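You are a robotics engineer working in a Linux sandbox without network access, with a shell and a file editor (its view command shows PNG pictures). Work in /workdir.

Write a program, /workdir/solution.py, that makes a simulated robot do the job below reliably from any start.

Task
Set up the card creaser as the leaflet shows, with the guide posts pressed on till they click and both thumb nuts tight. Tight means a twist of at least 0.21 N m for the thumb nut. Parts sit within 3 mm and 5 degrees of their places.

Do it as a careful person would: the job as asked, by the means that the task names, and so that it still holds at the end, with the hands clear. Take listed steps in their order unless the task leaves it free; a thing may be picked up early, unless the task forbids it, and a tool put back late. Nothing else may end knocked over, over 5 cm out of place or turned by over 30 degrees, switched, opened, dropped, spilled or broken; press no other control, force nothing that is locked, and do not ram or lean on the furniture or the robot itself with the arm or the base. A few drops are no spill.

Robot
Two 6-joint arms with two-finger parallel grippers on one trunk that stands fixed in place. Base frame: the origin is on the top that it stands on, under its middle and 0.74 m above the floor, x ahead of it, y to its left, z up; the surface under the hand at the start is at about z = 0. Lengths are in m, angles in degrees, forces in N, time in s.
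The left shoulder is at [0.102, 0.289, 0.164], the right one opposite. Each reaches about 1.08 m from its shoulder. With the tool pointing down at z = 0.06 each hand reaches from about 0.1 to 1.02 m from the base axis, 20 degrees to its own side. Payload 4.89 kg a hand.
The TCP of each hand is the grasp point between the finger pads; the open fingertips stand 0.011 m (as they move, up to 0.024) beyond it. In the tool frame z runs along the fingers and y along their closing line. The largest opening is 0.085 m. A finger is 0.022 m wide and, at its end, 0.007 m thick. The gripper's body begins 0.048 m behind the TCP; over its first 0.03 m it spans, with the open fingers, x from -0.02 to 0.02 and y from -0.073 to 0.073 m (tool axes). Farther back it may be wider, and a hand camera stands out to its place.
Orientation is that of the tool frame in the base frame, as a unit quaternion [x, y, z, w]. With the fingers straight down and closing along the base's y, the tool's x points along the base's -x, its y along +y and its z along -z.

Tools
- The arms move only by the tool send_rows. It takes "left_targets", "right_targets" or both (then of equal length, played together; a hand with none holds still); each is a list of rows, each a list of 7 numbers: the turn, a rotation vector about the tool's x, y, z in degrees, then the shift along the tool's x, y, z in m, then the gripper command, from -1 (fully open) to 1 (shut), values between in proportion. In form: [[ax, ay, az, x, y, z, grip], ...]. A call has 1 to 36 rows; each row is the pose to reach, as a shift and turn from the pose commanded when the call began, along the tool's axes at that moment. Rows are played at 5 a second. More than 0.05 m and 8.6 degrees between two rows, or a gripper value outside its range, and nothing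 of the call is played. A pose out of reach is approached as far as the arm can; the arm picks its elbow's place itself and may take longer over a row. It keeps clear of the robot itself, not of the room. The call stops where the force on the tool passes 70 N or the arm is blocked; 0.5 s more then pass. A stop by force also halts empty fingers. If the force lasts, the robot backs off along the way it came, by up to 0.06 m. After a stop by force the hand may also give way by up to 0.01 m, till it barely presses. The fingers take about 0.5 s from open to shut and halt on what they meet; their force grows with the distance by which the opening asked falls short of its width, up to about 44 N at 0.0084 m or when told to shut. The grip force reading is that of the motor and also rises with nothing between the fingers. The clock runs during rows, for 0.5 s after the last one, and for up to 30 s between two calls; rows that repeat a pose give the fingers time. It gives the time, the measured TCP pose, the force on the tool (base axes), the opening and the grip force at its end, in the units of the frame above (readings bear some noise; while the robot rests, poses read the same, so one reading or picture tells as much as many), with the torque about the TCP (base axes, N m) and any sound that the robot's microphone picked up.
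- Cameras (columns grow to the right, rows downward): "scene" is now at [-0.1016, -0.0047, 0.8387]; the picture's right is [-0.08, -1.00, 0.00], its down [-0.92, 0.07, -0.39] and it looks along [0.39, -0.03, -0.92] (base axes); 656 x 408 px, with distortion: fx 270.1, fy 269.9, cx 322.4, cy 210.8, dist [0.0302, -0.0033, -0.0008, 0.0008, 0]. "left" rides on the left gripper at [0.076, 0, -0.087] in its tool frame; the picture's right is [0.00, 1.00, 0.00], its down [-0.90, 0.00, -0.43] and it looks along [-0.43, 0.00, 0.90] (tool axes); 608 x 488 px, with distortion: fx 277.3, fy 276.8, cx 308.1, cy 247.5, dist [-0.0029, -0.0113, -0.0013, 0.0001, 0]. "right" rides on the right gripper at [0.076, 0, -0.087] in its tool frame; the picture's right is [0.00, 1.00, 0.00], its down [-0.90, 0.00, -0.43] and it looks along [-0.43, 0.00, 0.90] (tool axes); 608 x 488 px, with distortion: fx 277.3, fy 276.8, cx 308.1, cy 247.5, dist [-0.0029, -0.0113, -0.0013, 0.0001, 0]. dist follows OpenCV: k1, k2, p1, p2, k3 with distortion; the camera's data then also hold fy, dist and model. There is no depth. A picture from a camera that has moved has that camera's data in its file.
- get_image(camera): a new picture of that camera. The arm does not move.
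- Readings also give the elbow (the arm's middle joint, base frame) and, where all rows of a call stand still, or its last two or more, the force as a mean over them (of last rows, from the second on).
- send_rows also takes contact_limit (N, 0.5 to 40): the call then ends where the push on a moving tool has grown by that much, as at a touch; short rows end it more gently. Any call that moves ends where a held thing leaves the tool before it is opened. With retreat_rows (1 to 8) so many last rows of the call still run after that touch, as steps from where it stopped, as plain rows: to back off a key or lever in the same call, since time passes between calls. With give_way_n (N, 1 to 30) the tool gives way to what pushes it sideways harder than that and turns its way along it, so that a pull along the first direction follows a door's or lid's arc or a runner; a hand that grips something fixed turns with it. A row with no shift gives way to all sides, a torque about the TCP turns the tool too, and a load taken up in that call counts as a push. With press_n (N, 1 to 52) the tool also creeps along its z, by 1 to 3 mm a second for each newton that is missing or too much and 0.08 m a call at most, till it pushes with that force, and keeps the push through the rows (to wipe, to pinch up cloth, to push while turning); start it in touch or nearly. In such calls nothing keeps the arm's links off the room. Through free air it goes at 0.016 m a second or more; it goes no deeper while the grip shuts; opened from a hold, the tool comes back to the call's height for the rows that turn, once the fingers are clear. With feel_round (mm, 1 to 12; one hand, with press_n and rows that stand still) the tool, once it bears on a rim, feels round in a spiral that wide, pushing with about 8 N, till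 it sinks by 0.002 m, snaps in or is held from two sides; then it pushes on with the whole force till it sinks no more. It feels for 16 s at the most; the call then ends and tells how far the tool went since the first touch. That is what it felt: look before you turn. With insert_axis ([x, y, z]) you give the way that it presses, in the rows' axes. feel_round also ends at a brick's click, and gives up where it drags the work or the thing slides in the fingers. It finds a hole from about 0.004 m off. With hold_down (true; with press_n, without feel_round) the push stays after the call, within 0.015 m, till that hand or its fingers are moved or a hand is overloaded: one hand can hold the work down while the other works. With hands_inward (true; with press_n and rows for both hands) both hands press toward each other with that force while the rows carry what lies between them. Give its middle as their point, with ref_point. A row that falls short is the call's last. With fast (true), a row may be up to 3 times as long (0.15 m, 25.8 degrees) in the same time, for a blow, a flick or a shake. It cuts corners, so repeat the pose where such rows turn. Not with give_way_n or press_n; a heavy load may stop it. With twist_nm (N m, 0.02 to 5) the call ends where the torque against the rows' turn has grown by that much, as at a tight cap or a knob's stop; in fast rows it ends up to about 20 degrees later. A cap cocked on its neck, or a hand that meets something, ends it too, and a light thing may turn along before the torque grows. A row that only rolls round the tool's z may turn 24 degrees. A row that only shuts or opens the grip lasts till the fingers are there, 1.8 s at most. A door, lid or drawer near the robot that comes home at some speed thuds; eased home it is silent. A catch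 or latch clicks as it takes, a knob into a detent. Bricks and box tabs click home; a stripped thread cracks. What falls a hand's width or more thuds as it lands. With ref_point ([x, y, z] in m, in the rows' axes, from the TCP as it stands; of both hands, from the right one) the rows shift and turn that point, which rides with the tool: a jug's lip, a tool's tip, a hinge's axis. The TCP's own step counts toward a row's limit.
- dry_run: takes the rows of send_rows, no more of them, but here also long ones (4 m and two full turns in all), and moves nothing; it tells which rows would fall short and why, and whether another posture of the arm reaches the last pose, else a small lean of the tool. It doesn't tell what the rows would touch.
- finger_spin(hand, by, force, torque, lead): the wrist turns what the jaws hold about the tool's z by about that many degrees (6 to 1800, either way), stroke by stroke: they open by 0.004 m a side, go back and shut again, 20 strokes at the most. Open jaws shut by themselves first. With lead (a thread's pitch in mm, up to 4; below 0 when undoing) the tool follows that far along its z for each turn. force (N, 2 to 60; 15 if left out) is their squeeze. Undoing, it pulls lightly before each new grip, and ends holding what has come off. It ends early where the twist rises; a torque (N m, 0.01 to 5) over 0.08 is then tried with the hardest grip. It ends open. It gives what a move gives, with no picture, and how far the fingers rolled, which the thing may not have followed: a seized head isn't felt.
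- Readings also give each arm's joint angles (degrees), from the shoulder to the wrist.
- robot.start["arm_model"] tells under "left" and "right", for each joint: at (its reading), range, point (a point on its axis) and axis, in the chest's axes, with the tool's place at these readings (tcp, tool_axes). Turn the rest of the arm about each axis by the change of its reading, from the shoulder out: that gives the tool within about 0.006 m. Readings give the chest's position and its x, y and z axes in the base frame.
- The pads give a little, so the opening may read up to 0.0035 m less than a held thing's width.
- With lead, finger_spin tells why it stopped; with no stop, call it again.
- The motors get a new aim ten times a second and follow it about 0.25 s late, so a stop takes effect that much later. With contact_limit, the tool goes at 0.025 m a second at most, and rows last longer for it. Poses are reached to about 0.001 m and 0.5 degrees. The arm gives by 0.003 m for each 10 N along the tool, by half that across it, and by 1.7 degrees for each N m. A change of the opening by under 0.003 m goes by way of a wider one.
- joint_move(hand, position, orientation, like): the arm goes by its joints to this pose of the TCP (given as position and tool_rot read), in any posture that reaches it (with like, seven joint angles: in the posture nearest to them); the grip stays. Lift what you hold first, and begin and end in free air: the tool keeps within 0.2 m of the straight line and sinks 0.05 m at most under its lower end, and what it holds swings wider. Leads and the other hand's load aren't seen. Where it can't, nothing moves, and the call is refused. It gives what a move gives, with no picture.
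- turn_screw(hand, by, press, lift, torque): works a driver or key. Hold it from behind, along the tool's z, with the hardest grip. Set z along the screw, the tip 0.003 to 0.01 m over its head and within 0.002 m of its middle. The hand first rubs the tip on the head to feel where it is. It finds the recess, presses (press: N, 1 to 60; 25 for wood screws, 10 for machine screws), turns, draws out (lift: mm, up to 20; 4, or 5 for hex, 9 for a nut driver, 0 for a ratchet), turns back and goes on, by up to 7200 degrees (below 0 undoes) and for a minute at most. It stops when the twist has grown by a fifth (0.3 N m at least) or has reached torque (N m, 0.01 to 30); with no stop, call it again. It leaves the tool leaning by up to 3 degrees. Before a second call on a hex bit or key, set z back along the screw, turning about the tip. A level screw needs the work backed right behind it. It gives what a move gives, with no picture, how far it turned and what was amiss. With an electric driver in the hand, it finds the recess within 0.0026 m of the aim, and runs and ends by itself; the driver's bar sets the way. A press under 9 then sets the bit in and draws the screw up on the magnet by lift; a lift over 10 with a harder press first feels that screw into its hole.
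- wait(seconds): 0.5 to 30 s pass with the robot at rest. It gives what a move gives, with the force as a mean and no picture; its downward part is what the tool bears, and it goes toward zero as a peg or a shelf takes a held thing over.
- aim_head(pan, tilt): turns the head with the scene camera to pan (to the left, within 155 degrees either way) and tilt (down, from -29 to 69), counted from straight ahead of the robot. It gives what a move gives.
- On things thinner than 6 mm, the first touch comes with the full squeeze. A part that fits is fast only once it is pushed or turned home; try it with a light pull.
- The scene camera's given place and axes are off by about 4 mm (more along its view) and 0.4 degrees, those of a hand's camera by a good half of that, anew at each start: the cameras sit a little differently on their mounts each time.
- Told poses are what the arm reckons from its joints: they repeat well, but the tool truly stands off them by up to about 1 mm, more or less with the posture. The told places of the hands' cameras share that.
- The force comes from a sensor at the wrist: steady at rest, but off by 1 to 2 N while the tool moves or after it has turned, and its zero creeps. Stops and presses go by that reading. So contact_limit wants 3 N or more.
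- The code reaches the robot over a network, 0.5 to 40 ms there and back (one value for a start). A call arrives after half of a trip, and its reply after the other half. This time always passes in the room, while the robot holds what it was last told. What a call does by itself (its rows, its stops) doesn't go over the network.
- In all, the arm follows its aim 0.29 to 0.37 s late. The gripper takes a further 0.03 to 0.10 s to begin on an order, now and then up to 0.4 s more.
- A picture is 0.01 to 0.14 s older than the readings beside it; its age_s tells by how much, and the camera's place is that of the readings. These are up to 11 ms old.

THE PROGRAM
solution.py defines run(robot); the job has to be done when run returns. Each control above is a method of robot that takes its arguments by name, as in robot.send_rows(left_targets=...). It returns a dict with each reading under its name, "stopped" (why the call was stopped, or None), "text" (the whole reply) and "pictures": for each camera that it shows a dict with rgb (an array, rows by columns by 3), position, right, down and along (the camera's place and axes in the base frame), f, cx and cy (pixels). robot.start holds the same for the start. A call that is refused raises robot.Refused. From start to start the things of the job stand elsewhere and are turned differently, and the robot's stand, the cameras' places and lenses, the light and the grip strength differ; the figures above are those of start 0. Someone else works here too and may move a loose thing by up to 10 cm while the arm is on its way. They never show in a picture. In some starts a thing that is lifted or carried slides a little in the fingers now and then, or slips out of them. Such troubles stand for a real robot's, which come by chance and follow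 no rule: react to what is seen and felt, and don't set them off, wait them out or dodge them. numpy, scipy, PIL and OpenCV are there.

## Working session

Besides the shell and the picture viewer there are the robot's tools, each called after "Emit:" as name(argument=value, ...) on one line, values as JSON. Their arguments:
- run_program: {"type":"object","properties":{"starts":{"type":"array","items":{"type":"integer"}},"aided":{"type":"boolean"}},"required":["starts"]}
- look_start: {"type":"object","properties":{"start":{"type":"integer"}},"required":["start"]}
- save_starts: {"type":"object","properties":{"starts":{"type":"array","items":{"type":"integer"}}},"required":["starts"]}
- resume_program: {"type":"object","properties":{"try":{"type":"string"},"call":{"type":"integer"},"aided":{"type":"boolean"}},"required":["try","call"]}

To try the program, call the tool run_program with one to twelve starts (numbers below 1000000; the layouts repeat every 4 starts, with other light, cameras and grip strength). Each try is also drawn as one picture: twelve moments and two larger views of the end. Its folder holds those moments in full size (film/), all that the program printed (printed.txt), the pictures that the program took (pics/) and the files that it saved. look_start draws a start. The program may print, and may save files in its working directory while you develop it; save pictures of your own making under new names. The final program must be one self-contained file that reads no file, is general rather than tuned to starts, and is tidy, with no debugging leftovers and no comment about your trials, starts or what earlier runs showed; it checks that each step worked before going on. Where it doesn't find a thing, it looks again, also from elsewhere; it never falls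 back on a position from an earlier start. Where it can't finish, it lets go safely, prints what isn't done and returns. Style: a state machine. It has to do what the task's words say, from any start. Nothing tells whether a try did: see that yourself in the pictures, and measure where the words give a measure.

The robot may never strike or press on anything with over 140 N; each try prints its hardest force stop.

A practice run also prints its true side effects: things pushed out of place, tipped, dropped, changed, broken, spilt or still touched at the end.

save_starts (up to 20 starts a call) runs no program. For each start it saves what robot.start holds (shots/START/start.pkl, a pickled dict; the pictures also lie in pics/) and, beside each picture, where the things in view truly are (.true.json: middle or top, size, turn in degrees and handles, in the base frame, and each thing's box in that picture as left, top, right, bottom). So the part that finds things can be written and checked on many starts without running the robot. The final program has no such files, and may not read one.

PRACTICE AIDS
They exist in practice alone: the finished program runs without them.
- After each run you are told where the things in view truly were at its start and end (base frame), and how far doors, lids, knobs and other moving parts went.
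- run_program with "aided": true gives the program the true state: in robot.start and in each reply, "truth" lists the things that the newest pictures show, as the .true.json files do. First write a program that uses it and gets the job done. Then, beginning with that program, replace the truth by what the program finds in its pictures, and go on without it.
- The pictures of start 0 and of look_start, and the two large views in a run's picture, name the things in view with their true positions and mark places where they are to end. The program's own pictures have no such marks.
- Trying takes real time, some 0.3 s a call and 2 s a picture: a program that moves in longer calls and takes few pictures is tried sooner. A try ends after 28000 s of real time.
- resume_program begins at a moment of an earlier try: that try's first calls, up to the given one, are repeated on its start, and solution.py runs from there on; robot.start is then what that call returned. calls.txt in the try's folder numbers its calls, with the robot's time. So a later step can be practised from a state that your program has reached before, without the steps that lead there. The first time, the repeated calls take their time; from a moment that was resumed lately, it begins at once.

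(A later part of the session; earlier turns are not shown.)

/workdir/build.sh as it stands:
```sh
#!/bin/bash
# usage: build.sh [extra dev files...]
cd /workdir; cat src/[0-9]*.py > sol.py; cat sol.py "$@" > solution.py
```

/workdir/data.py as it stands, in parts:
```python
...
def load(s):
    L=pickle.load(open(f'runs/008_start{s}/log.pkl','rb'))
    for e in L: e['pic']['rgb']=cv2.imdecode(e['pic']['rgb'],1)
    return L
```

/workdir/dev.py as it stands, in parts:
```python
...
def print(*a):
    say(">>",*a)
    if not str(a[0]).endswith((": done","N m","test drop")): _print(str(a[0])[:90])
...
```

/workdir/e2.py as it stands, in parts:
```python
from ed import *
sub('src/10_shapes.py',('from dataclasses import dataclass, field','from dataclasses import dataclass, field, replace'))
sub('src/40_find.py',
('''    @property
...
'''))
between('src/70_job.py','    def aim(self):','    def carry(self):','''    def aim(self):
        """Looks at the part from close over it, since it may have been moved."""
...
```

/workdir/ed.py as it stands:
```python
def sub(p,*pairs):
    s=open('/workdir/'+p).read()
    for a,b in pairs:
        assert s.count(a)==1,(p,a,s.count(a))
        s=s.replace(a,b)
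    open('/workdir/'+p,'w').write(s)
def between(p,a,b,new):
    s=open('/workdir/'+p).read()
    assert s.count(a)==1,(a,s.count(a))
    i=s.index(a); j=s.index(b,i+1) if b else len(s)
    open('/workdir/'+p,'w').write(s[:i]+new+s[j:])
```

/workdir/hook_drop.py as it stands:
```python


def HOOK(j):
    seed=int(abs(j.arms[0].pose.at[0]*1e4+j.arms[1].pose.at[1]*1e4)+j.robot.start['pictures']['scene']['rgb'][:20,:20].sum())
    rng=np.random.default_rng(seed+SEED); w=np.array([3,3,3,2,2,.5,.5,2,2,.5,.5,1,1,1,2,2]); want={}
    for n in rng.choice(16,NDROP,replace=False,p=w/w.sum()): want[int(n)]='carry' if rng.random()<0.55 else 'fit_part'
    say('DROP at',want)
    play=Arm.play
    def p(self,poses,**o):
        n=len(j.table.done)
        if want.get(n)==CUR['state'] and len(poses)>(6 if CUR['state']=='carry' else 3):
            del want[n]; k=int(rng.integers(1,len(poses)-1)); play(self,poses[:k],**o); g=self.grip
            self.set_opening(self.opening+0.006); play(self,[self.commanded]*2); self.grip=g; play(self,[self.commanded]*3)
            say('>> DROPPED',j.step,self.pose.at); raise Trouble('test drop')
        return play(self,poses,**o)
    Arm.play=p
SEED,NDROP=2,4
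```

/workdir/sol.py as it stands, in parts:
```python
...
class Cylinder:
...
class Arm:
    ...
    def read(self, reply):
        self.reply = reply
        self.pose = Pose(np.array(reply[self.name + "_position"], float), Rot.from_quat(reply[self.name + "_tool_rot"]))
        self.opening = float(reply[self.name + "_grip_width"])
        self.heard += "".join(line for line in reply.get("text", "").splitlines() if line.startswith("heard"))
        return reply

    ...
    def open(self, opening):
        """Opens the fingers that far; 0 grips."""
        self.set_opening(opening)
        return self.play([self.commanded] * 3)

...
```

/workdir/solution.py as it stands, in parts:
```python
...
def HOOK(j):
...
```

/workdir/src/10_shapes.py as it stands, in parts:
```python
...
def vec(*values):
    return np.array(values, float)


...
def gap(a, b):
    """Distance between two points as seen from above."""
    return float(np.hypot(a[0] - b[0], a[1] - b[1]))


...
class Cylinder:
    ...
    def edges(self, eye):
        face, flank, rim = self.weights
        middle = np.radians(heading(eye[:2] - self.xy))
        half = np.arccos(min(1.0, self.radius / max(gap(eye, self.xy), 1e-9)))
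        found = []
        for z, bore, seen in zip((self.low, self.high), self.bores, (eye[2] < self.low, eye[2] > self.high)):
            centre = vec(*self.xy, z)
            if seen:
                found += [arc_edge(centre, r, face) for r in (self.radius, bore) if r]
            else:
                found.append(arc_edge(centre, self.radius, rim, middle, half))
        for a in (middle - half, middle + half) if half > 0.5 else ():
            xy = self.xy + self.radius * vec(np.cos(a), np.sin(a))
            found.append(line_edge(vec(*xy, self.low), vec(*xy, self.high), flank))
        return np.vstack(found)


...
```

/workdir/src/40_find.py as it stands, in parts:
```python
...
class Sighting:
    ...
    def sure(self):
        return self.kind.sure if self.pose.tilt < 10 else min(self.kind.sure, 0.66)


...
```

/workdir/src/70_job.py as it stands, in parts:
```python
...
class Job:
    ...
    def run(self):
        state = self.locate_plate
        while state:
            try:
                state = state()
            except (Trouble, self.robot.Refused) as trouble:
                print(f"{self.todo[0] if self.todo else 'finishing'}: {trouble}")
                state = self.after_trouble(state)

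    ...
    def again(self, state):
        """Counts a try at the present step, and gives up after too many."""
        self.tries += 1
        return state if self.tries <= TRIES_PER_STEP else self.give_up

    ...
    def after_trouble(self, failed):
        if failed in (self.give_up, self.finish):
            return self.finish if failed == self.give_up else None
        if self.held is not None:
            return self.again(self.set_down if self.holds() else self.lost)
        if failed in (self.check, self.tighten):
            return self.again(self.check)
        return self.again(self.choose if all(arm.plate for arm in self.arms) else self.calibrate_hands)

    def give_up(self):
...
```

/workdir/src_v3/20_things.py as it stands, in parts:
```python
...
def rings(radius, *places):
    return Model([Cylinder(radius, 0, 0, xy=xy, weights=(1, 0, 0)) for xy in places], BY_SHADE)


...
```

View /workdir/v/a.png

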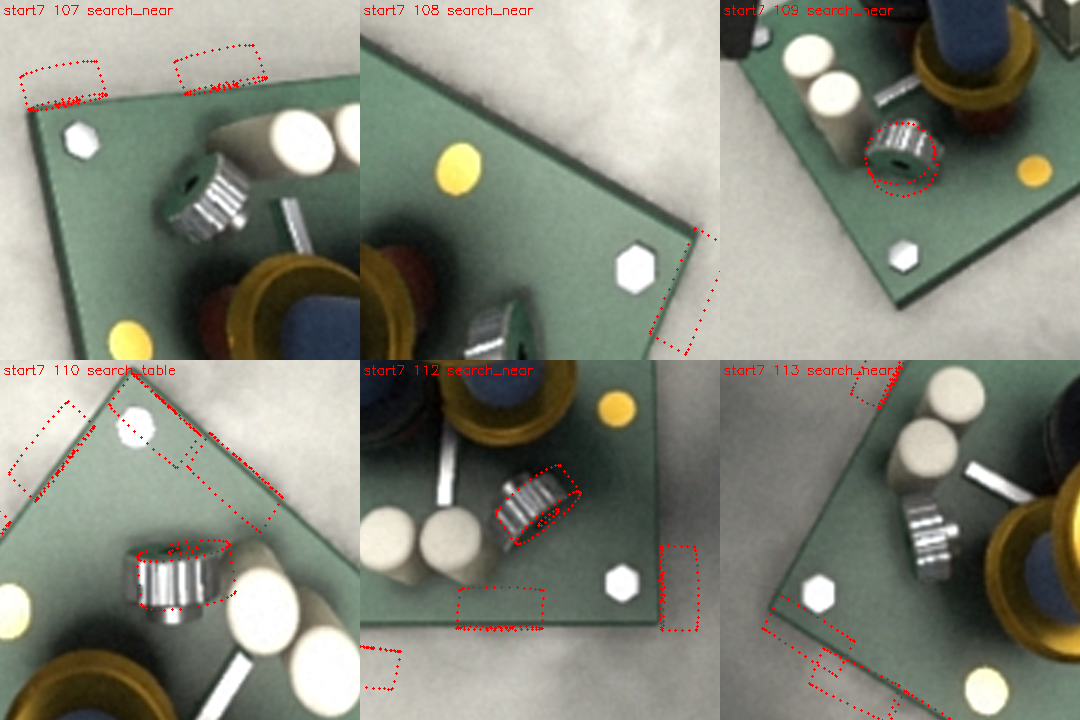

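```bash
cd /workdir && python3 - <<'E'
from ed import *
sub('src/10_shapes.py',
('''        found = []
        for z, bore, seen in zip((self.low, self.high), self.bores, (eye[2] < self.low, eye[2] > self.high)):
            centre = vec(*self.xy, z)
            if seen:
''','''        found = []
        for z, bore, outward in zip((self.low, self.high), self.bores, (-1, 1)):
            centre = vec(*self.xy, z)
            if outward * (eye[2] - z) > 0.25 * gap(eye, self.xy):       # a face seen edge on shows as a rim
'''))
E
./build.sh dev.py hook_drop.py; (python3 det3.py odd 018_start0 018_start6 018_start2 > d1.txt 2>&1 &  python3 det3.py odd 019_start7 > d2.txt 2>&1; wait); grep -c FALSE d1.txt d2.txt; cut -c5-120 d1.txt | head -50; grep -v "MISSED thumb\|FALSE" d2.txt | cut -c5-120 | head -60;  grep FALSE d2.txt | head
```

```text
d1.txt:0
d2.txt:0
eback (most recent call last):
le "/workdir/det3.py", line 17, in <module>
t0=time.time(); S=T.find(v,P,area,kinds); dt=time.time()-t0
                  ~~~~~~^^^^^^^^^^^^^^^^
le "/workdir/sol.py", line 997, in find
return [right_way_up(view, part, self.loose) if part.kind in self.fallen else part for part in kept]
        ~~~~~~~~~~~~^^^^^^^^^^^^^^^^^^^^^^^^
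le "/workdir/sol.py", line 627, in right_way_up
mark = fit(view, kind.underside, fit_resting(view, kind, toward), [0.002, 0.002, 0.0005, 0, 0, 0], reaches=(4, 3, 2)
le "/workdir/sol.py", line 468, in fit
points, found, normals, weights = view.match(model, pose, reach)
                                  ~~~~~~~~~~^^^^^^^^^^^^^^^^^^^^
le "/workdir/sol.py", line 432, in match
points, uv, normals, weights, _ = self.trace(model, pose)
                                  ~~~~~~~~~~^^^^^^^^^^^^^
le "/workdir/sol.py", line 416, in trace
return edges[:, :3], uv, normals, edges[:, 6] * (self.sample(self.free, uv) > 0.99), edges[:, 6].sum()
                                                 ~~~~~~~~~~~^^^^^^^^^^^^^^^
le "/workdir/sol.py", line 401, in sample
values = cv2.remap(image, np.ascontiguousarray(grid), None, cv2.INTER_LINEAR)
error: OpenCV(4.12.0) /io/opencv/modules/imgproc/src/imgwarp.cpp:1703: error: (-215:Assertion failed) !_map1.empty()

eback (most recent call last):
le "/workdir/det3.py", line 17, in <module>
t0=time.time(); S=T.find(v,P,area,kinds); dt=time.time()-t0
                  ~~~~~~^^^^^^^^^^^^^^^^
le "/workdir/sol.py", line 997, in find
return [right_way_up(view, part, self.loose) if part.kind in self.fallen else part for part in kept]
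        ~~~~~~~~~~~~^^^^^^^^^^^^^^^^^^^^^^^^
le "/workdir/sol.py", line 627, in right_way_up
mark = fit(view, kind.underside, fit_resting(view, kind, toward), [0.002, 0.002, 0.0005, 0, 0, 0], reaches=(4, 3, 2)
le "/workdir/sol.py", line 468, in fit
points, found, normals, weights = view.match(model, pose, reach)
                                  ~~~~~~~~~~^^^^^^^^^^^^^^^^^^^^
le "/workdir/sol.py", line 432, in match
points, uv, normals, weights, _ = self.trace(model, pose)
                                  ~~~~~~~~~~^^^^^^^^^^^^^
le "/workdir/sol.py", line 416, in trace
return edges[:, :3], uv, normals, edges[:, 6] * (self.sample(self.free, uv) > 0.99), edges[:, 6].sum()
                                                 ~~~~~~~~~~~^^^^^^^^^^^^^^^
le "/workdir/sol.py", line 401, in sample
values = cv2.remap(image, np.ascontiguousarray(grid), None, cv2.INTER_LINEAR)
error: OpenCV(4.12.0) /io/opencv/modules/imgproc/src/imgwarp.cpp:1703: error: (-215:Assertion failed) !_map1.empty()
```

```bash
cd /workdir && python3 - <<'E'
from ed import *
sub('src/20_things.py',('Cylinder(radius, 0, 0, xy=xy, weights=(1, 0, 0))','Cylinder(radius, 0, 0, xy=xy, weights=(1, 0, 0.01))'))
sub('src/70_job.py',('except (Trouble, self.robot.Refused) as trouble:','except (Trouble, self.robot.Refused, ValueError, cv2.error) as trouble:'))
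E
./build.sh dev.py hook_drop.py; (python3 det3.py odd 018_start0 018_start6 018_start2 > d1.txt 2>&1 &  python3 det3.py odd 019_start7 > d2.txt 2>&1; wait); grep -c FALSE d1.txt d2.txt; cut -c5-120 d1.txt | head -50; grep -v "MISSED thumb\|FALSE" d2.txt | cut -c5-120 | head -50;  grep FALSE d2.txt | head
```

```text
d1.txt:4
d2.txt:1
start0 12 search_near guide post err [2. 0. 0.] tilt 90 90 head -24 0.90 3.5s
start0 13 aim guide post err [-3.  2.  0.] tilt 90 90 head -24 0.56 1.2s
start0 15 aim guide post err [ 1. -0.  0.] tilt 180 180 head -90 0.74 1.6s
start0 16 aim guide post err [ 1. -1.  0.] tilt 180 180 head -90 0.85 1.4s
start0 18 aim MISSED guide post [(array([-6., -0.,  0.]), 90, 0.41)]
start0 84 search_near thumb nut err [ 0.  5. -8.] tilt 180 139 head -90 0.69 1.5s
start0 100 search_near thumb nut err [-2.  1. -7.] tilt 0 139 head 90 0.58 1.4s
start0 106 aim MISSED thumb nut [(array([-2., -2., -7.]), 0, 0.45)]
start0 107 search_near thumb nut err [-1.  5. -7.] tilt 180 139 head -90 0.62 1.5s
start0 108 aim MISSED thumb nut [(array([ 1., -0., -7.]), 0, 0.52)]
start6 20 FALSE guide post [0.5417 0.1353 0.01  ] 90 0.57
start6 21 search_near guide post err [ 1. -2. 14.] tilt 0 90 head 0 0.66 3.2s
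start6 21 FALSE guide post [0.5307 0.0285 0.01  ] 90 0.56
start6 22 aim guide post err [ 0. -0.  0.] tilt 90 90 head -100 0.90 1.4s
start6 23 aim guide post err [-0. -2. 14.] tilt 0 90 head 0 0.64 1.5s
start6 24 FALSE guide post [0.2877 0.2128 0.024 ] 0 0.63
start6 24 aim MISSED guide post [(array([ 1.,  7., 14.]), 0, 0.61)]
start6 25 aim guide post err [0. 1. 0.] tilt 90 90 head 80 0.93 1.3s
start6 26 aim guide post err [-1. -6.  0.] tilt 90 90 head 80 0.57 1.4s
start6 27 aim guide post err [-0. -4.  0.] tilt 90 90 head 80 0.74 1.4s
start6 29 aim guide post err [-1. -1. -0.] tilt 90 90 head -100 0.92 1.5s
start6 31 aim guide post err [-0.  0.  0.] tilt 180 180 head -90 0.87 1.2s
start6 32 aim guide post err [-1. -0.  0.] tilt 180 180 head -90 0.80 1.4s
start2 13 search_near guide post err [ 2. -0.  0.] tilt 90 90 head -87 0.65 3.6s
start2 14 search_near guide post err [ 1. -0.  0.] tilt 90 90 head -91 0.77 3.2s
start2 19 search_table guide post err [ 2. -1.  0.] tilt 90 90 head 82 0.59 3.9s
start2 20 search_table guide post err [ 3. -1.  0.] tilt 90 90 head 82 0.61 3.5s
start2 21 search_table guide post err [ 3. -1.  0.] tilt 90 90 head 81 0.62 3.6s
start2 22 search_table guide post err [ 2. -1.  0.] tilt 90 90 head 81 0.57 3.0s
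start2 23 search_table guide post err [3. 2. 0.] tilt 90 90 head 81 0.60 3.4s
start2 24 aim MISSED guide post [(array([-3., -9.,  0.]), 90, 0.28)]
start2 25 search_table guide post err [ 3. -1.  0.] tilt 90 90 head 81 0.59 3.1s
start2 26 search_table guide post err [3. 1. 0.] tilt 90 90 head 81 0.64 3.0s
start2 27 search_table guide post err [ 3. -1.  0.] tilt 90 90 head 81 0.61 3.2s
start2 27 FALSE guide post [0.5392 0.1279 0.01  ] 90 0.58
start2 28 aim MISSED guide post [(array([7., 0., 0.]), 90, 0.29)]
ter({'ok': 134, 'false': 4})
start7 18 search_near guide post err [-1. -0.  0.] tilt 90 90 head 178 0.76 3.2s
start7 19 aim guide post err [-1.  0.  0.] tilt 90 90 head -176 0.81 1.3s
start7 21 search_near guide post err [ 1.  3. 14.] tilt 0 90 head 0 0.61 2.8s
start7 22 aim MISSED guide post [(array([ 0.,  1., 14.]), 0, 0.51)]
start7 24 search_near guide post err [-0.  1.  0.] tilt 90 90 head 86 0.75 3.4s
start7 25 aim MISSED guide post [(array([2., 6., 0.]), 90, 0.31)]
start7 27 aim guide post err [-0.  0.  0.] tilt 180 180 head -90 0.70 1.3s
start7 28 aim guide post err [-0.  1.  0.] tilt 180 180 head -90 0.89 1.2s
start7 30 aim MISSED guide post [(array([ 1., -9.,  0.]), 90, 0.3)]
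start7 42 search_near card guide err [-1. -0.  0.] tilt 90 90 head 150 0.69 6.0s
start7 43 aim MISSED card guide [(array([-10.,   5.,  10.]), 0, 0.47)]
start7 45 aim MISSED card guide []
start7 102 search_near thumb nut err [-1. -0. -0.] tilt 180 180 head -90 0.79 1.5s
start7 103 aim thumb nut err [-1. -2. -0.] tilt 180 180 head -90 0.69 0.6s
start7 112 search_near thumb nut err [5. 0. 0.] tilt 90 90 head 44 0.67 1.4s
start7 187 search_near thumb nut err [3. 4. 0.] tilt 90 90 head 41 0.66 1.3s
ter({'ok': 29, 'false': 1})
019_start7 105 FALSE thumb nut [0.3087 0.2254 0.0085] 0 0.69
```

```bash
cd /workdir && python3 - <<'E'
from ed import *
sub('src/40_find.py',('return self.kind.sure if self.pose.tilt < 10 else min(self.kind.sure, 0.66)','return float(np.clip(self.kind.sure, 0.6, 0.66)) if self.lying else self.kind.sure'))
E
./build.sh; ls shots/0 shots/0/pics v | head -40; python3 - <<'E'
import json,glob,cv2,numpy as np
ims=[]
for s in range(4):
    best=None
    for f in glob.glob(f'/workdir/shots/{s}/pics/*.true.json'):
        d=json.load(open(f)); T=d if isinstance(d,list) else d.get('things',d)
        for t in T:
            if t['name']=='leaflet':
                b=t['box']; a=(b[2]-b[0])*(b[3]-b[1])
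                print(s,f[-22:],b,t.get('size'))
E
```

```text
shots/0:
pics
start.pkl

shots/0/pics:
000_left.json
000_left.png
000_left.true.json
000_right.json
000_right.png
000_right.true.json
000_scene.json
000_scene.png
000_scene.true.json

v:
a.png
r0.png
r1.png
r2.png
0 cs/000_scene.true.json [248, 45, 383, 141] [0.42, 0.193, 0.265]
0 cs/000_right.true.json [133, 161, 589, 403] [0.42, 0.193, 0.265]
0 ics/000_left.true.json [-14, 136, 142, 338] [0.42, 0.193, 0.265]
1 cs/000_scene.true.json [175, 9, 343, 146] [0.42, 0.193, 0.265]
1 cs/000_right.true.json [327, 165, 631, 392] [0.42, 0.193, 0.265]
1 ics/000_left.true.json [-3, 170, 312, 397] [0.42, 0.193, 0.265]
2 cs/000_scene.true.json [194, 41, 330, 139] [0.42, 0.193, 0.265]
2 cs/000_right.true.json [334, 208, 632, 420] [0.42, 0.193, 0.265]
2 ics/000_left.true.json [-14, 105, 397, 330] [0.42, 0.193, 0.265]
```

```bash
cd /workdir && python3 - <<'E'
import json,glob,cv2,numpy as np
ims=[]
for s in range(4):
    best=None
    for n in (s,s+4,s+8,s+12,s+16):
        for cam in ('left','right'):
            f=f'/workdir/shots/{n}/pics/000_{cam}.true.json'
            d=json.load(open(f)); T=d if isinstance(d,list) else d.get('things',d)
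            for t in T:
                if t['name']=='leaflet':
                    b=np.array(t['box']); a=min(b[0],608-b[2])
                    if best is None or a>best[0]: best=(a,f,b)
    if best is None: print('none',s); continue
    a,f,b=best; print(s,f,b); im=cv2.imread(f.replace('.true.json','.png')); b=np.clip(b,0,[608,488,608,488])
    im=im[b[1]:b[3],b[0]:b[2]][::-1,::-1]; ims.append(cv2.resize(im,(760,430),interpolation=cv2.INTER_CUBIC))
while len(ims)<4: ims.append(ims[0]*0)
cv2.imwrite('v/a.png',np.vstack([np.hstack(ims[:2]),np.hstack(ims[2:])]))
E
```

```text
0 /workdir/shots/12/pics/000_right.true.json [173 210 506 422]
1 /workdir/shots/17/pics/000_left.true.json [ 27 140 384 380]
2 /workdir/shots/6/pics/000_left.true.json [ 42 187 376 369]
3 /workdir/shots/7/pics/000_left.true.json [-14 155 222 330]
```

View /workdir/v/a.png

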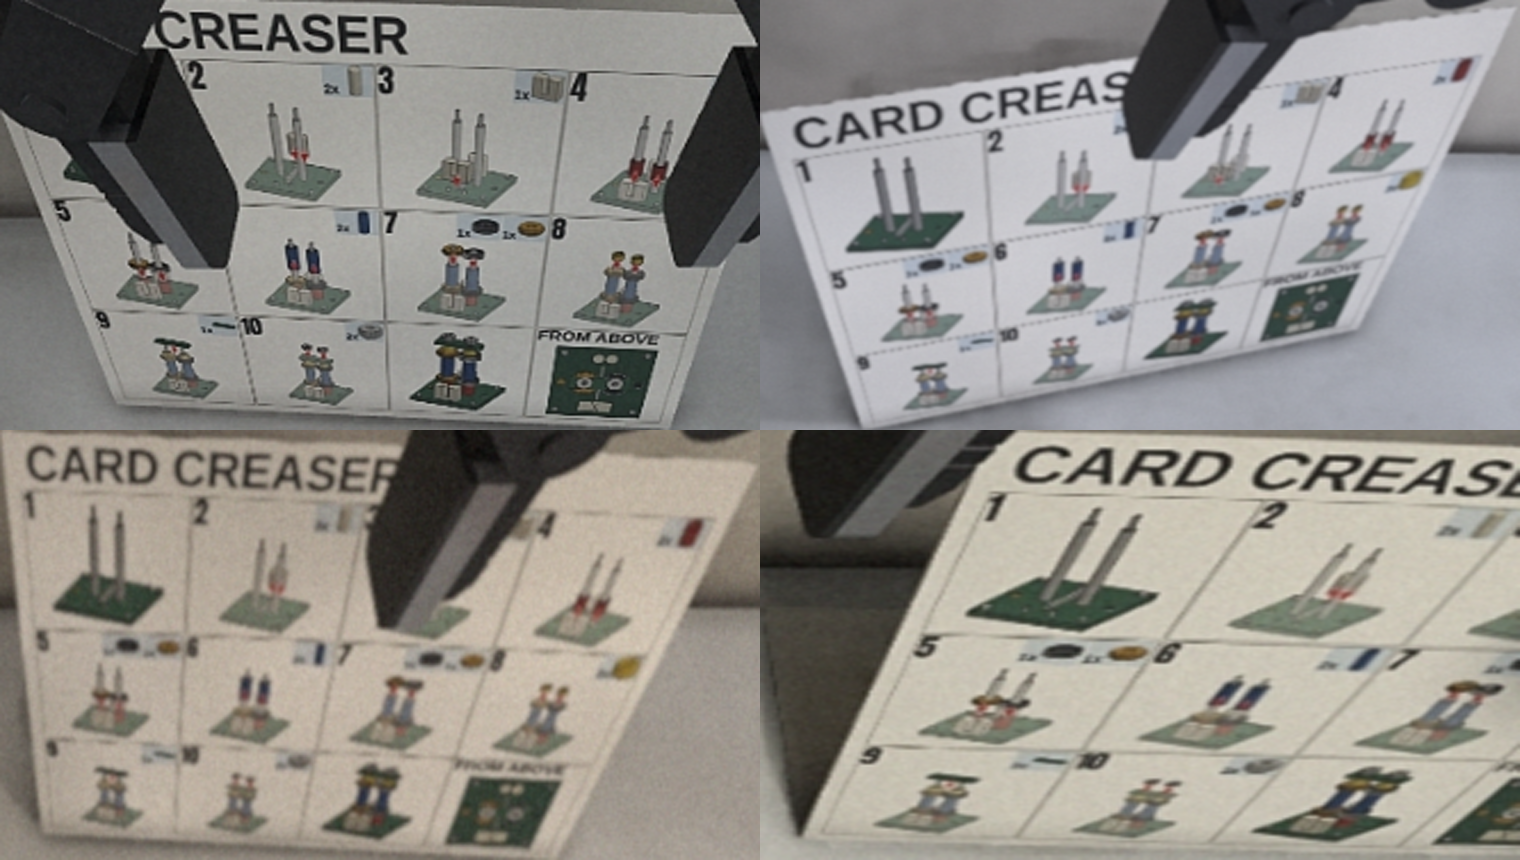

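```bash
cd /workdir && sed -n 628,662p runs/019_start2/log.txt | grep -v "dry:\|== choose" | cut -c1-210; echo; sed -n 1136,1152p runs/019_start1/log.txt | cut -c1-220; python3 -m pyflakes sol.py 2>&1 | head; python3 - <<'E'
import ast,re
s=open('/workdir/sol.py').read(); t=ast.parse(s)
names=[n.name for n in ast.walk(t) if isinstance(n,(ast.FunctionDef,ast.ClassDef))]
for n in t.body:
    if isinstance(n,ast.Assign):
        for g in n.targets: names+=[x.id for x in ast.walk(g) if isinstance(x,ast.Name)]
print('unused',[n for n in set(names) if len(re.findall(r'\b'+n+r'\b',s))<2])
print('long',[(i+1,len(l)) for i,l in enumerate(s.split('\n')) if len(l)>130], len(s.split('\n')))
E
```

```text
      true slide [-0.8  0.2 -9.2] 157
  #434 675.1 r 1  [0.2452, 0.0242, 0.2374] yaw 90.0 tilt 0.2 F [0.4, -0.4, -0.7] Tz -0.01 w 0.0496 
      true slide [-0.2 -0.6 -8.8] 157
  #435 677.5 r 9 {'contact_limit': 5} [0.2454, 0.0238, 0.1938] yaw 90.0 tilt 0.2 F [-0.7, 0.5, -0.3] Tz 0.0 w 0.0496 
      true slide [-0.8 -0.6 -8.3] 157
  #436 679.1 r 11 {'contact_limit': 4} [0.2454, 0.0242, 0.1833] yaw 90.0 tilt 0.2 F [0.4, -0.3, 0.7] Tz 0.01 w 0.0496 ['stopped in row 5 (right hand): TOUCH']
      true slide [-0.8 -0.7 -8.9] 160
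  #437 680.1 r 8 {'contact_limit': 4} [0.2453, 0.0242, 0.1827] yaw 90.0 tilt 0.2 F [-0.9, 0.0, -1.2] Tz -0.02 w 0.0492 ['stopped in row 2 (right hand): TOUCH']
      true slide [-0.9 -0.3 -9.6] 161
  #438 683.8 r 3 {'press_n': 10, 'feel_round': 3} [0.2447, 0.0222, 0.174] yaw 90.0 tilt 0.8 F [-1.18, -1.72, 5.35] Tz -0.01 w 0.0492 ['the right tool went since the first touch: [-0.0007, -0.0021, -0.0082]', 's
      true slide [-0.9 -0.3 -9.6] 161
  #439 684.8 r 5 {'contact_limit': 6} [0.2447, 0.0222, 0.174] yaw 90.0 tilt 0.8 F [0.5, 0.6, 0.8] Tz -0.01 w 0.0492 ['stopped in row 2 (right hand): TOUCH']
      true slide [-0.8 -0.3 -9. ] 161
  #440 689.9 r 3 {'press_n': 10, 'feel_round': 5} [0.2447, 0.0222, 0.1736] yaw 90.0 tilt 0.3 F [-0.13, -0.39, 7.17] Tz -0.05 w 0.0492 ['the right tool went since the first touch: [0.0, 0.0, -0.0004]', 'stopped 
      true slide [-0.8 -0.3 -9. ] 161
  #441 690.9 r 5 {'contact_limit': 6} [0.2447, 0.0222, 0.1736] yaw 90.0 tilt 0.3 F [-0.1, 0.3, 0.9] Tz -0.02 w 0.0492 ['stopped in row 2 (right hand): TOUCH']
== draw_back grooved wheel on the black side 4
      true slide [-0.8 -0.3 -9. ] 161
  #442 693.0 r 7 {'contact_limit': 12} [0.2447, 0.0222, 0.1856] yaw 90.0 tilt 0.2 F [0.7, 0.7, -0.1] Tz -0.01 w 0.0492 
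>> grooved wheel on the black side: it didn't go on
      true slide [-1.1 -0.5 -8.8] 161
  #443 694.0 r 2  [0.2445, 0.0219, 0.2378] yaw 90.0 tilt 0.3 F [0.0, -0.3, -0.6] Tz -0.01 w 0.0492 
== set_down grooved wheel on the black side 5
      true slide [-0.7 -0.3 -9.2] 160
  #445 696.8 r 10  [0.1207, -0.0807, 0.0424] yaw 90.0 tilt 0.2 F [0.6, -0.1, -0.3] Tz 0.01 w 0.0492 
      true slide [-0.9  0.1 -9.3] 160
  #446 699.1 r 8 {'contact_limit': 4} [0.1211, -0.0799, 0.0213] yaw 90.0 tilt 0.2 F [-0.6, 0.2, 0.1] Tz -0.01 w 0.0492 ['stopped in row 8 (right hand): TOUCH']
      true slide [-1.  -0.1 -9.3] 160
  #447 700.1 r 1 {'contact_limit': 4} [0.1209, -0.08, 0.0213] yaw 90.0 tilt 0.2 F [-0.4, 0.0, 0.3] Tz 0.0 w 0.0492 ['stopped in row 1 (right hand): TOUCH']
  #448 701.6 r 3  [0.121, -0.08, 0.0213] yaw 90.0 tilt 0.2 F [0.02, 0.06, -0.04] Tz 0.0 w 0.058 
  #449 702.8 r 3  [0.1204, -0.0808, 0.1152] yaw 90.0 tilt 0.3 F [0.3, 0.0, 0.0] Tz -0.03 w 0.058 
== approach grooved wheel on the black side 6
  part [ 0.12  -0.08   0.007] tilt 0 1.00 head 90 proof 0.00
  #451 704.3 r 1  [0.1205, -0.0798, 0.115] yaw 90.0 tilt 0.2 F [0.3, -0.1, 0.0] Tz -0.02 w 0.066 

== lost thumb nut on the black side 2
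>> thumb nut on the black side: it slipped out of the fingers
  #829 1482.5 l 3  [0.2456, 0.0253, 0.2324] yaw 89.8 tilt 0.3 F [0.14, 0.07, -0.16] Tz 0.02 w 0.0381 
== feel_for_it thumb nut on the black side 2
  #830 1484.0 l 4 {'contact_limit': 5} [0.2446, 0.0256, 0.2131] yaw 90.3 tilt 0.2 F [-0.3, 0.1, 0.1] Tz -0.02 w 0.0381 
  #831 1485.5 l 3  [0.2451, 0.0256, 0.2134] yaw 90.3 tilt 0.2 F [1.73, 0.19, 0.74] Tz -0.01 w 0.0296 
== tighten thumb nut on the black side 3
  #832 1486.7 l 3 {'press_n': 6} [0.2451, 0.0256, 0.2134] yaw 90.3 tilt 0.2 F [0.62, 0.93, 4.71] Tz -0.01 w 0.0296 
  #833 1540.2 l 0 {'by': 900, 'lead': 1.25, 'torque': 0.3} [0.2453, 0.0257, 0.2104] yaw -89.7 tilt 0.3 F [1.34, -4.37, 3.72] Tz 0.08 w 0.0448 ['fingers rolled: 900.0', 'strokes: 6']
  #834 1603.2 l 0 {'by': 900, 'lead': 1.25, 'torque': 0.3} [0.2456, 0.0256, 0.2079] yaw -88.9 tilt 1.3 F [1.23, -4.4, 3.52] Tz 0.07 w 0.0445 ['fingers rolled: 900.0', 'strokes: 7']
  #835 1640.2 l 0 {'by': 900, 'lead': 1.25, 'torque': 0.3} [0.2454, 0.0261, 0.2062] yaw -63.4 tilt 0.9 F [1.19, -3.65, 3.32] Tz 0.07 w 0.0445 ['fingers rolled: 386.0', 'strokes: 5', 'stopped: the twist at the wrist rose 
== check thumb nut on the black side 3
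  #836 1641.1 l 1  [0.2453, 0.0262, 0.2448] yaw -63.4 tilt 0.9 F [0.9, -3.8, 2.9] Tz 0.04 w 0.0445 
  #838 1643.0 l 4  [0.2232, 0.0713, 0.2448] yaw -63.4 tilt 0.9 F [1.2, -4.1, 3.1] Tz 0.06 w 0.0851 
  #840 pic 125
  CHECK True [0.79 1.  ]
>> thumb nut on the black side: done
python3.13: No module named pyflakes
unused ['__call__', '__mul__', '__str__']
long [] 1622
```

```bash
cd /workdir && grep -h "heard" runs/016_start{21,22,30,32,34}/log.txt | sed "s/.*heard/heard/; s/'.*//" | sort | uniq -c; python3 - <<'E'
from ed import *
sub('src/70_job.py',('''        return self.again(self.choose if all(arm.plate for arm in self.arms) else self.calibrate_hands)
''','''        if all(arm.plate for arm in self.arms):
            return self.again(self.choose)
        return self.again(self.calibrate_hands if self.rough_plate else self.locate_plate)
'''))
E
./build.sh; sed -n '/^# -* the job/,$p' solution.py | sed -n '1,30p;175,345p'
```

```text
     10 heard: snap
      2 heard: thud
# ---------------------------------------------------------------- the job

PALM_ON_STUD = 0.144                    # the lowest that the TCP can go over a shaft
CLEAR = OVER_ALL + 0.03                 # the height at which an empty hand passes over everything
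NUT_PITCH_MM, NUT_RUN = 1.25, 0.008
NUT_TORQUE, PROOF_TORQUE = 0.3, 0.26    # in N m; 0.21 counts as tight
TRIES_PER_STEP = 24


class Job:
    """The state machine: each state does its piece of work and returns the next state."""

    def __init__(self, robot):
        self.robot = robot
        self.arms = [Arm(robot, "right"), Arm(robot, "left")]
        self.table = Table()
        self.todo = leaflet_steps()
        self.unproven = [step for step in self.todo if step.kind is NUT]
        self.rough_plate = self.part = self.grasp = self.held = self.seat = None
        self.tries = self.misses = 0

    def run(self):
        state = self.locate_plate
        while state:
            try:
                state = state()
            except (Trouble, self.robot.Refused, ValueError, cv2.error) as trouble:
                print(f"{self.todo[0] if self.todo else 'finishing'}: {trouble}")
                state = self.after_trouble(state)
        arm = next((arm for arm in self.arms[::-1] if arm.plate is None), None)
        if arm is None:
            return self.choose
        self.take_over(arm)
        views = []
        for yaw in (-90, 0, 90, 180):
            arm.travel(self.rough_plate * Pose(UP * 0.235, tool_turn(-arm.side * yaw)), hang=0.02)
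            views.append(arm.look())
        found = [plate for plate in (find_plate(view, square(self.rough_plate.at, 0.04)) for view in views) if plate]
        if not found:
            raise Trouble(f"the {arm.name} camera doesn't show the base plate")
        plate, mount = calibrate(views, Pose(np.mean([plate.at for plate in found], axis=0), found[0].rot))
        if min(view.agreement(PLATE, plate)[0] for view in views) < 0.55:
            self.rough_plate = found[0]
            raise Trouble(f"the {arm.name} camera's views of the base plate don't agree")
        arm.plate, arm.mount, self.rough_plate = plate, mount, plate
        for view in views:
            self.observe(view, WORK_AREA)
        self.look_toward(plate.at + vec(0.03, 0.2 * arm.side, 0), [arm.side * bearing for bearing in (90, 45, 0)])
        return self.calibrate_hands

    def search_near(self):
        """Looks for the part round the place where it was last."""
        last, yaw = self.part.centre, self.arm.yaw
        self.table.forget(self.part)
        self.arm.rise(CLEAR)
        for swing in (0, 120, -120):
            self.look_toward(last, [yaw + swing, yaw + 1.5 * swing + 30])
            if any(gap(part.centre, last) < 0.15 for part in self.known()):
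                return self.choose
        return self.search_table if self.step.kind in self.table.fallen else self.choose

    def search_table(self):
        """Looks all over the table, till it shows a part of the kind that wasn't known."""
        count, middle = len(self.known()), self.arm.plate.at
        side = np.sign(self.step.seat.at[1]) or self.arm.side
        spots = [vec(x, y, 0) for x, y in product((0.38, 0.13), (-0.28, -0.08, 0.16, 0.34))]
        for spot in sorted(spots, key=lambda spot: (side * spot[1] < 0, -spot[0], abs(spot[1]))):
            near = min(self.arms, key=lambda arm: gap(arm.base, spot))
            crossing = gap(near.base, spot) < 0.25
            self.take_over(self.other(near) if crossing else near, "tucked" if crossing else "parked")
            self.look_toward(spot + 0.25 * (middle - spot), heading(spot - middle) + vec(0, 45, -45, 90, -90, 180))
            if len(self.known()) > count:
                break
        if self.known():
            return self.choose
        if self.step.kind not in self.table.fallen:
            self.table.fallen.add(self.step.kind)
            return self.search_table
        print(f"no {self.step.kind.name} is to be seen")
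        return self.give_up

    # ------------------------------------------------------------ states: fetching a part

    def choose(self):
        if not self.todo:
            return self.prove_tight
        if not self.known():
            return self.again(self.search_table)
        side = np.sign(self.step.seat.at[1])
        self.part = max(self.known(), key=lambda part: side * part.centre[1] + 4 * min(part.score - part.kind.sure, 0.12))
        return self.again(self.approach)

    def approach(self):
        """Brings a hand over the part: the near one, else the far one, with the fingers leaning if need be."""
        near = min(self.arms, key=lambda arm: gap(arm.base, self.part.centre))
        far, leaning, any_lean = self.other(near), (15, -15, 30, -30), range(-45, 46, 15)
        options = [(near, RIGHTING), (far, RIGHTING)] if self.part.pose.tilt > 45 else []
        options += [(near, (0,)), (far, (0,)), (far, leaning), (near, leaning)]
        makeshifts = [(near, any_lean), (far, any_lean)]
        for arm, leans in makeshifts + options if self.misses > 2 else options + makeshifts:
            for self.grasp in self.rank_grasps(arm, self.part, leans, leans is any_lean)[:16]:
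                self.take_over(arm, "parked" if arm is near else "tucked")
                way = arm.route([hover_over(self.grasp.tool), self.grasp.tool, raised(self.grasp.tool, CLEAR + 0.03)])
                if way:
                    arm.set_opening(self.grasp.opening)
                    arm.move(*way[:-2])
                    return self.aim
        self.table.forget(self.part)
        raise Trouble("no hand can get at it")

    def aim(self):
        """Looks at the part from close over it, since it may have been moved."""
        last, view = self.part, self.arm.look()
        leeway = 0.01 if last.pose.tilt < 10 else 0.02
        seen = [part for part in self.observe(view, square(last.centre, 0.13))
                if part.kind is last.kind and gap(part.centre, last.centre) < leeway]
        self.table.remember(last)
        if last.lying and all(part.score < last.score - 0.1 for part in seen):
            again, agreement = fit_again(view, last)
            seen = [again] if agreement > 0.5 else seen
        seen = seen or self.table.find(view, self.arm.plate, square(last.centre, 0.8 * leeway), [last.kind], 0.4)
        if not seen:
            return self.missed
        self.table.forget(last)
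        self.part = seen[0]
        self.table.remember(self.part)
        grasps = self.rank_grasps(self.arm, self.part, [self.grasp.lean], self.grasp.flaw > 0)
        for grasp in grasps[:3] if self.grasp.flaw or self.part.axis @ last.axis > 0.7 else ():
            shift, swing = self.arm.off(hover_over(grasp.tool))
            if shift < 1.5 * leeway and swing < 10 and self.arm.can_follow([hover_over(grasp.tool), grasp.tool]):
                self.grasp = grasp
                return self.pick
        return self.again(self.approach)

    def pick(self):
        """Comes down round the part, and closes if it is still there."""
        arm, tool = self.arm, self.grasp.tool
        arm.set_opening(self.grasp.opening)
        arm.move(hover_over(tool))
        if not arm.lower(tool):
            return self.missed
        if not self.grasp.flaw:
            again, agreement = fit_again(arm.look(), self.part)
            shift = np.linalg.norm(again.centre - self.part.centre)
            if agreement < (0.6 if self.part.pose.tilt < 10 else 0.35) or shift > 0.004:
                return self.missed
            tool = tool.moved(again.centre - self.part.centre)
            if shift > 0.0006:
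                arm.lower(tool)
        arm.open(0)
        if not self.holds():
            print(f"{self.step}: the fingers didn't close on it")
            arm.open(self.grasp.opening)
            return self.missed
        offset = arm.pose.inv()((tool * self.grasp.held).at) - self.grasp.held.at
        self.held = self.grasp.held.moved(offset * [1, 0, 1])
        self.table.forget(self.part)
        self.misses = 0
        return self.carry

    def missed(self):
        """The part isn't as it was thought to be: it was moved or has tipped over, or it leans on something."""
        self.misses += 1
        if self.misses > 1:
            self.table.fallen.add(self.step.kind)
        return self.search_near

    def carry(self):
        """Takes the part over its seat and measures how it sits in the fingers there."""
        if not self.sits_well():
            return self.set_down
        for self.seat in self.seats()[:8]:
            way = self.arm.route([self.tool_at(OVER_ALL), self.tool_at(self.release_level())], self.hang)
            if way:
                self.arm.move(*way[:-1])
                if not self.see_held():
                    return self.lost
                return self.fit_part if self.sits_well() else self.set_down
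        return self.set_down

    def placings(self):
        """Poses of the tool that rest the held part on a free spot: as upright as the hand can lean it, else as it lay."""
        arm, kind = self.arm, self.step.kind
        swing = swing_of(self.held)
        righted = min((swing, swing - 90 * np.sign(swing), wrap(swing - 180)), key=lambda lean: abs(lean) > 55)
        obstacles, hand = self.table.obstacles(arm.plate), hand_points(self.grasp.width + LETTING_GO)
        spots = self.table.free_spots(arm.plate, arm.pose.at, self.arms)[:30]
        leans = [self.grasp.lean] if self.grasp.flaw else [righted, self.grasp.lean]
        for lean, spot, turned in product(leans, spots, (0, 45, -45, 90, -90, 135, -135, 180)):
            rest = kind.resting(tool_turn(arm.yaw + turned, lean) * self.held.rot)
            part = Sighting(kind, rest.moved(spot), 1.0, 0.3, self.part.proof)
            tool = part.pose * self.held.inv()
            points = np.vstack([tool(hand), part.pose(kind.corners())])
            near = min(self.arms, key=lambda each: gap(each.base, spot))
            if (arm.may_reach(tool) and arm.keeps_off(tool, obstacles) and clearance(points, obstacles) > 0.01
                    and points[points[:, 2] < 0.28, 0].max() < 0.5
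                    and self.rank_grasps(near, part, (0,) if part.pose.tilt < 45 else RIGHTING)):
                yield tool, part

    def set_down(self):
```

```bash
cd /workdir && grep -B3 "thud" runs/016_start{21,22,30,32,34}/log.txt | cut -c6-190; ./build.sh; python3 -c "import solution"; grep -c "HOOK\|Proxy\|pickle" solution.py; md5sum solution.py; cp solution.py final_a.py
```

```text
016_start22/log.txt-  #143 235.6 l 1  [0.2453, 0.0751, 0.2619] yaw -90.0 tilt 0.2 F [-0.1, 0.5, -0.9] Tz 0.02 w 0.0275 
016_start22/log.txt-  #144 238.1 l 9 {'contact_limit': 5} [0.2452, 0.0755, 0.2175] yaw -90.0 tilt 0.2 F [0.3, -0.4, 0.2] Tz -0.01 w 0.0275 
016_start22/log.txt-  #145 242.6 l 19 {'contact_limit': 4} [0.2451, 0.0756, 0.1441] yaw -90.0 tilt 0.2 F [-0.1, 0.0, -0.3] Tz 0.0 w 0.0275 
016_start22/log.txt:  #146 244.1 l 3  [0.245, 0.0756, 0.144] yaw -90.0 tilt 0.2 F [0.06, 0.12, -0.36] Tz 0.0 w 0.0364 ['heard: thud']

016_start34/log.txt-  #143 237.6 l 1  [0.2452, 0.0753, 0.2626] yaw -90.0 tilt 0.2 F [-0.3, 0.0, 0.0] Tz 0.0 w 0.0275 
016_start34/log.txt-  #144 240.1 l 9 {'contact_limit': 5} [0.245, 0.0752, 0.2177] yaw -90.0 tilt 0.2 F [0.4, 0.2, -0.6] Tz 0.02 w 0.0275 
016_start34/log.txt-  #145 244.6 l 19 {'contact_limit': 4} [0.2449, 0.075, 0.1438] yaw -90.0 tilt 0.2 F [0.5, -0.5, -0.5] Tz -0.02 w 0.0275 
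016_start34/log.txt:  #146 246.1 l 3  [0.2449, 0.075, 0.1437] yaw -90.0 tilt 0.2 F [0.21, -0.28, -0.02] Tz -0.01 w 0.0356 ['heard: thud']
0
5e8ee97c2da78455dfc5736e402ecd94  solution.py
```

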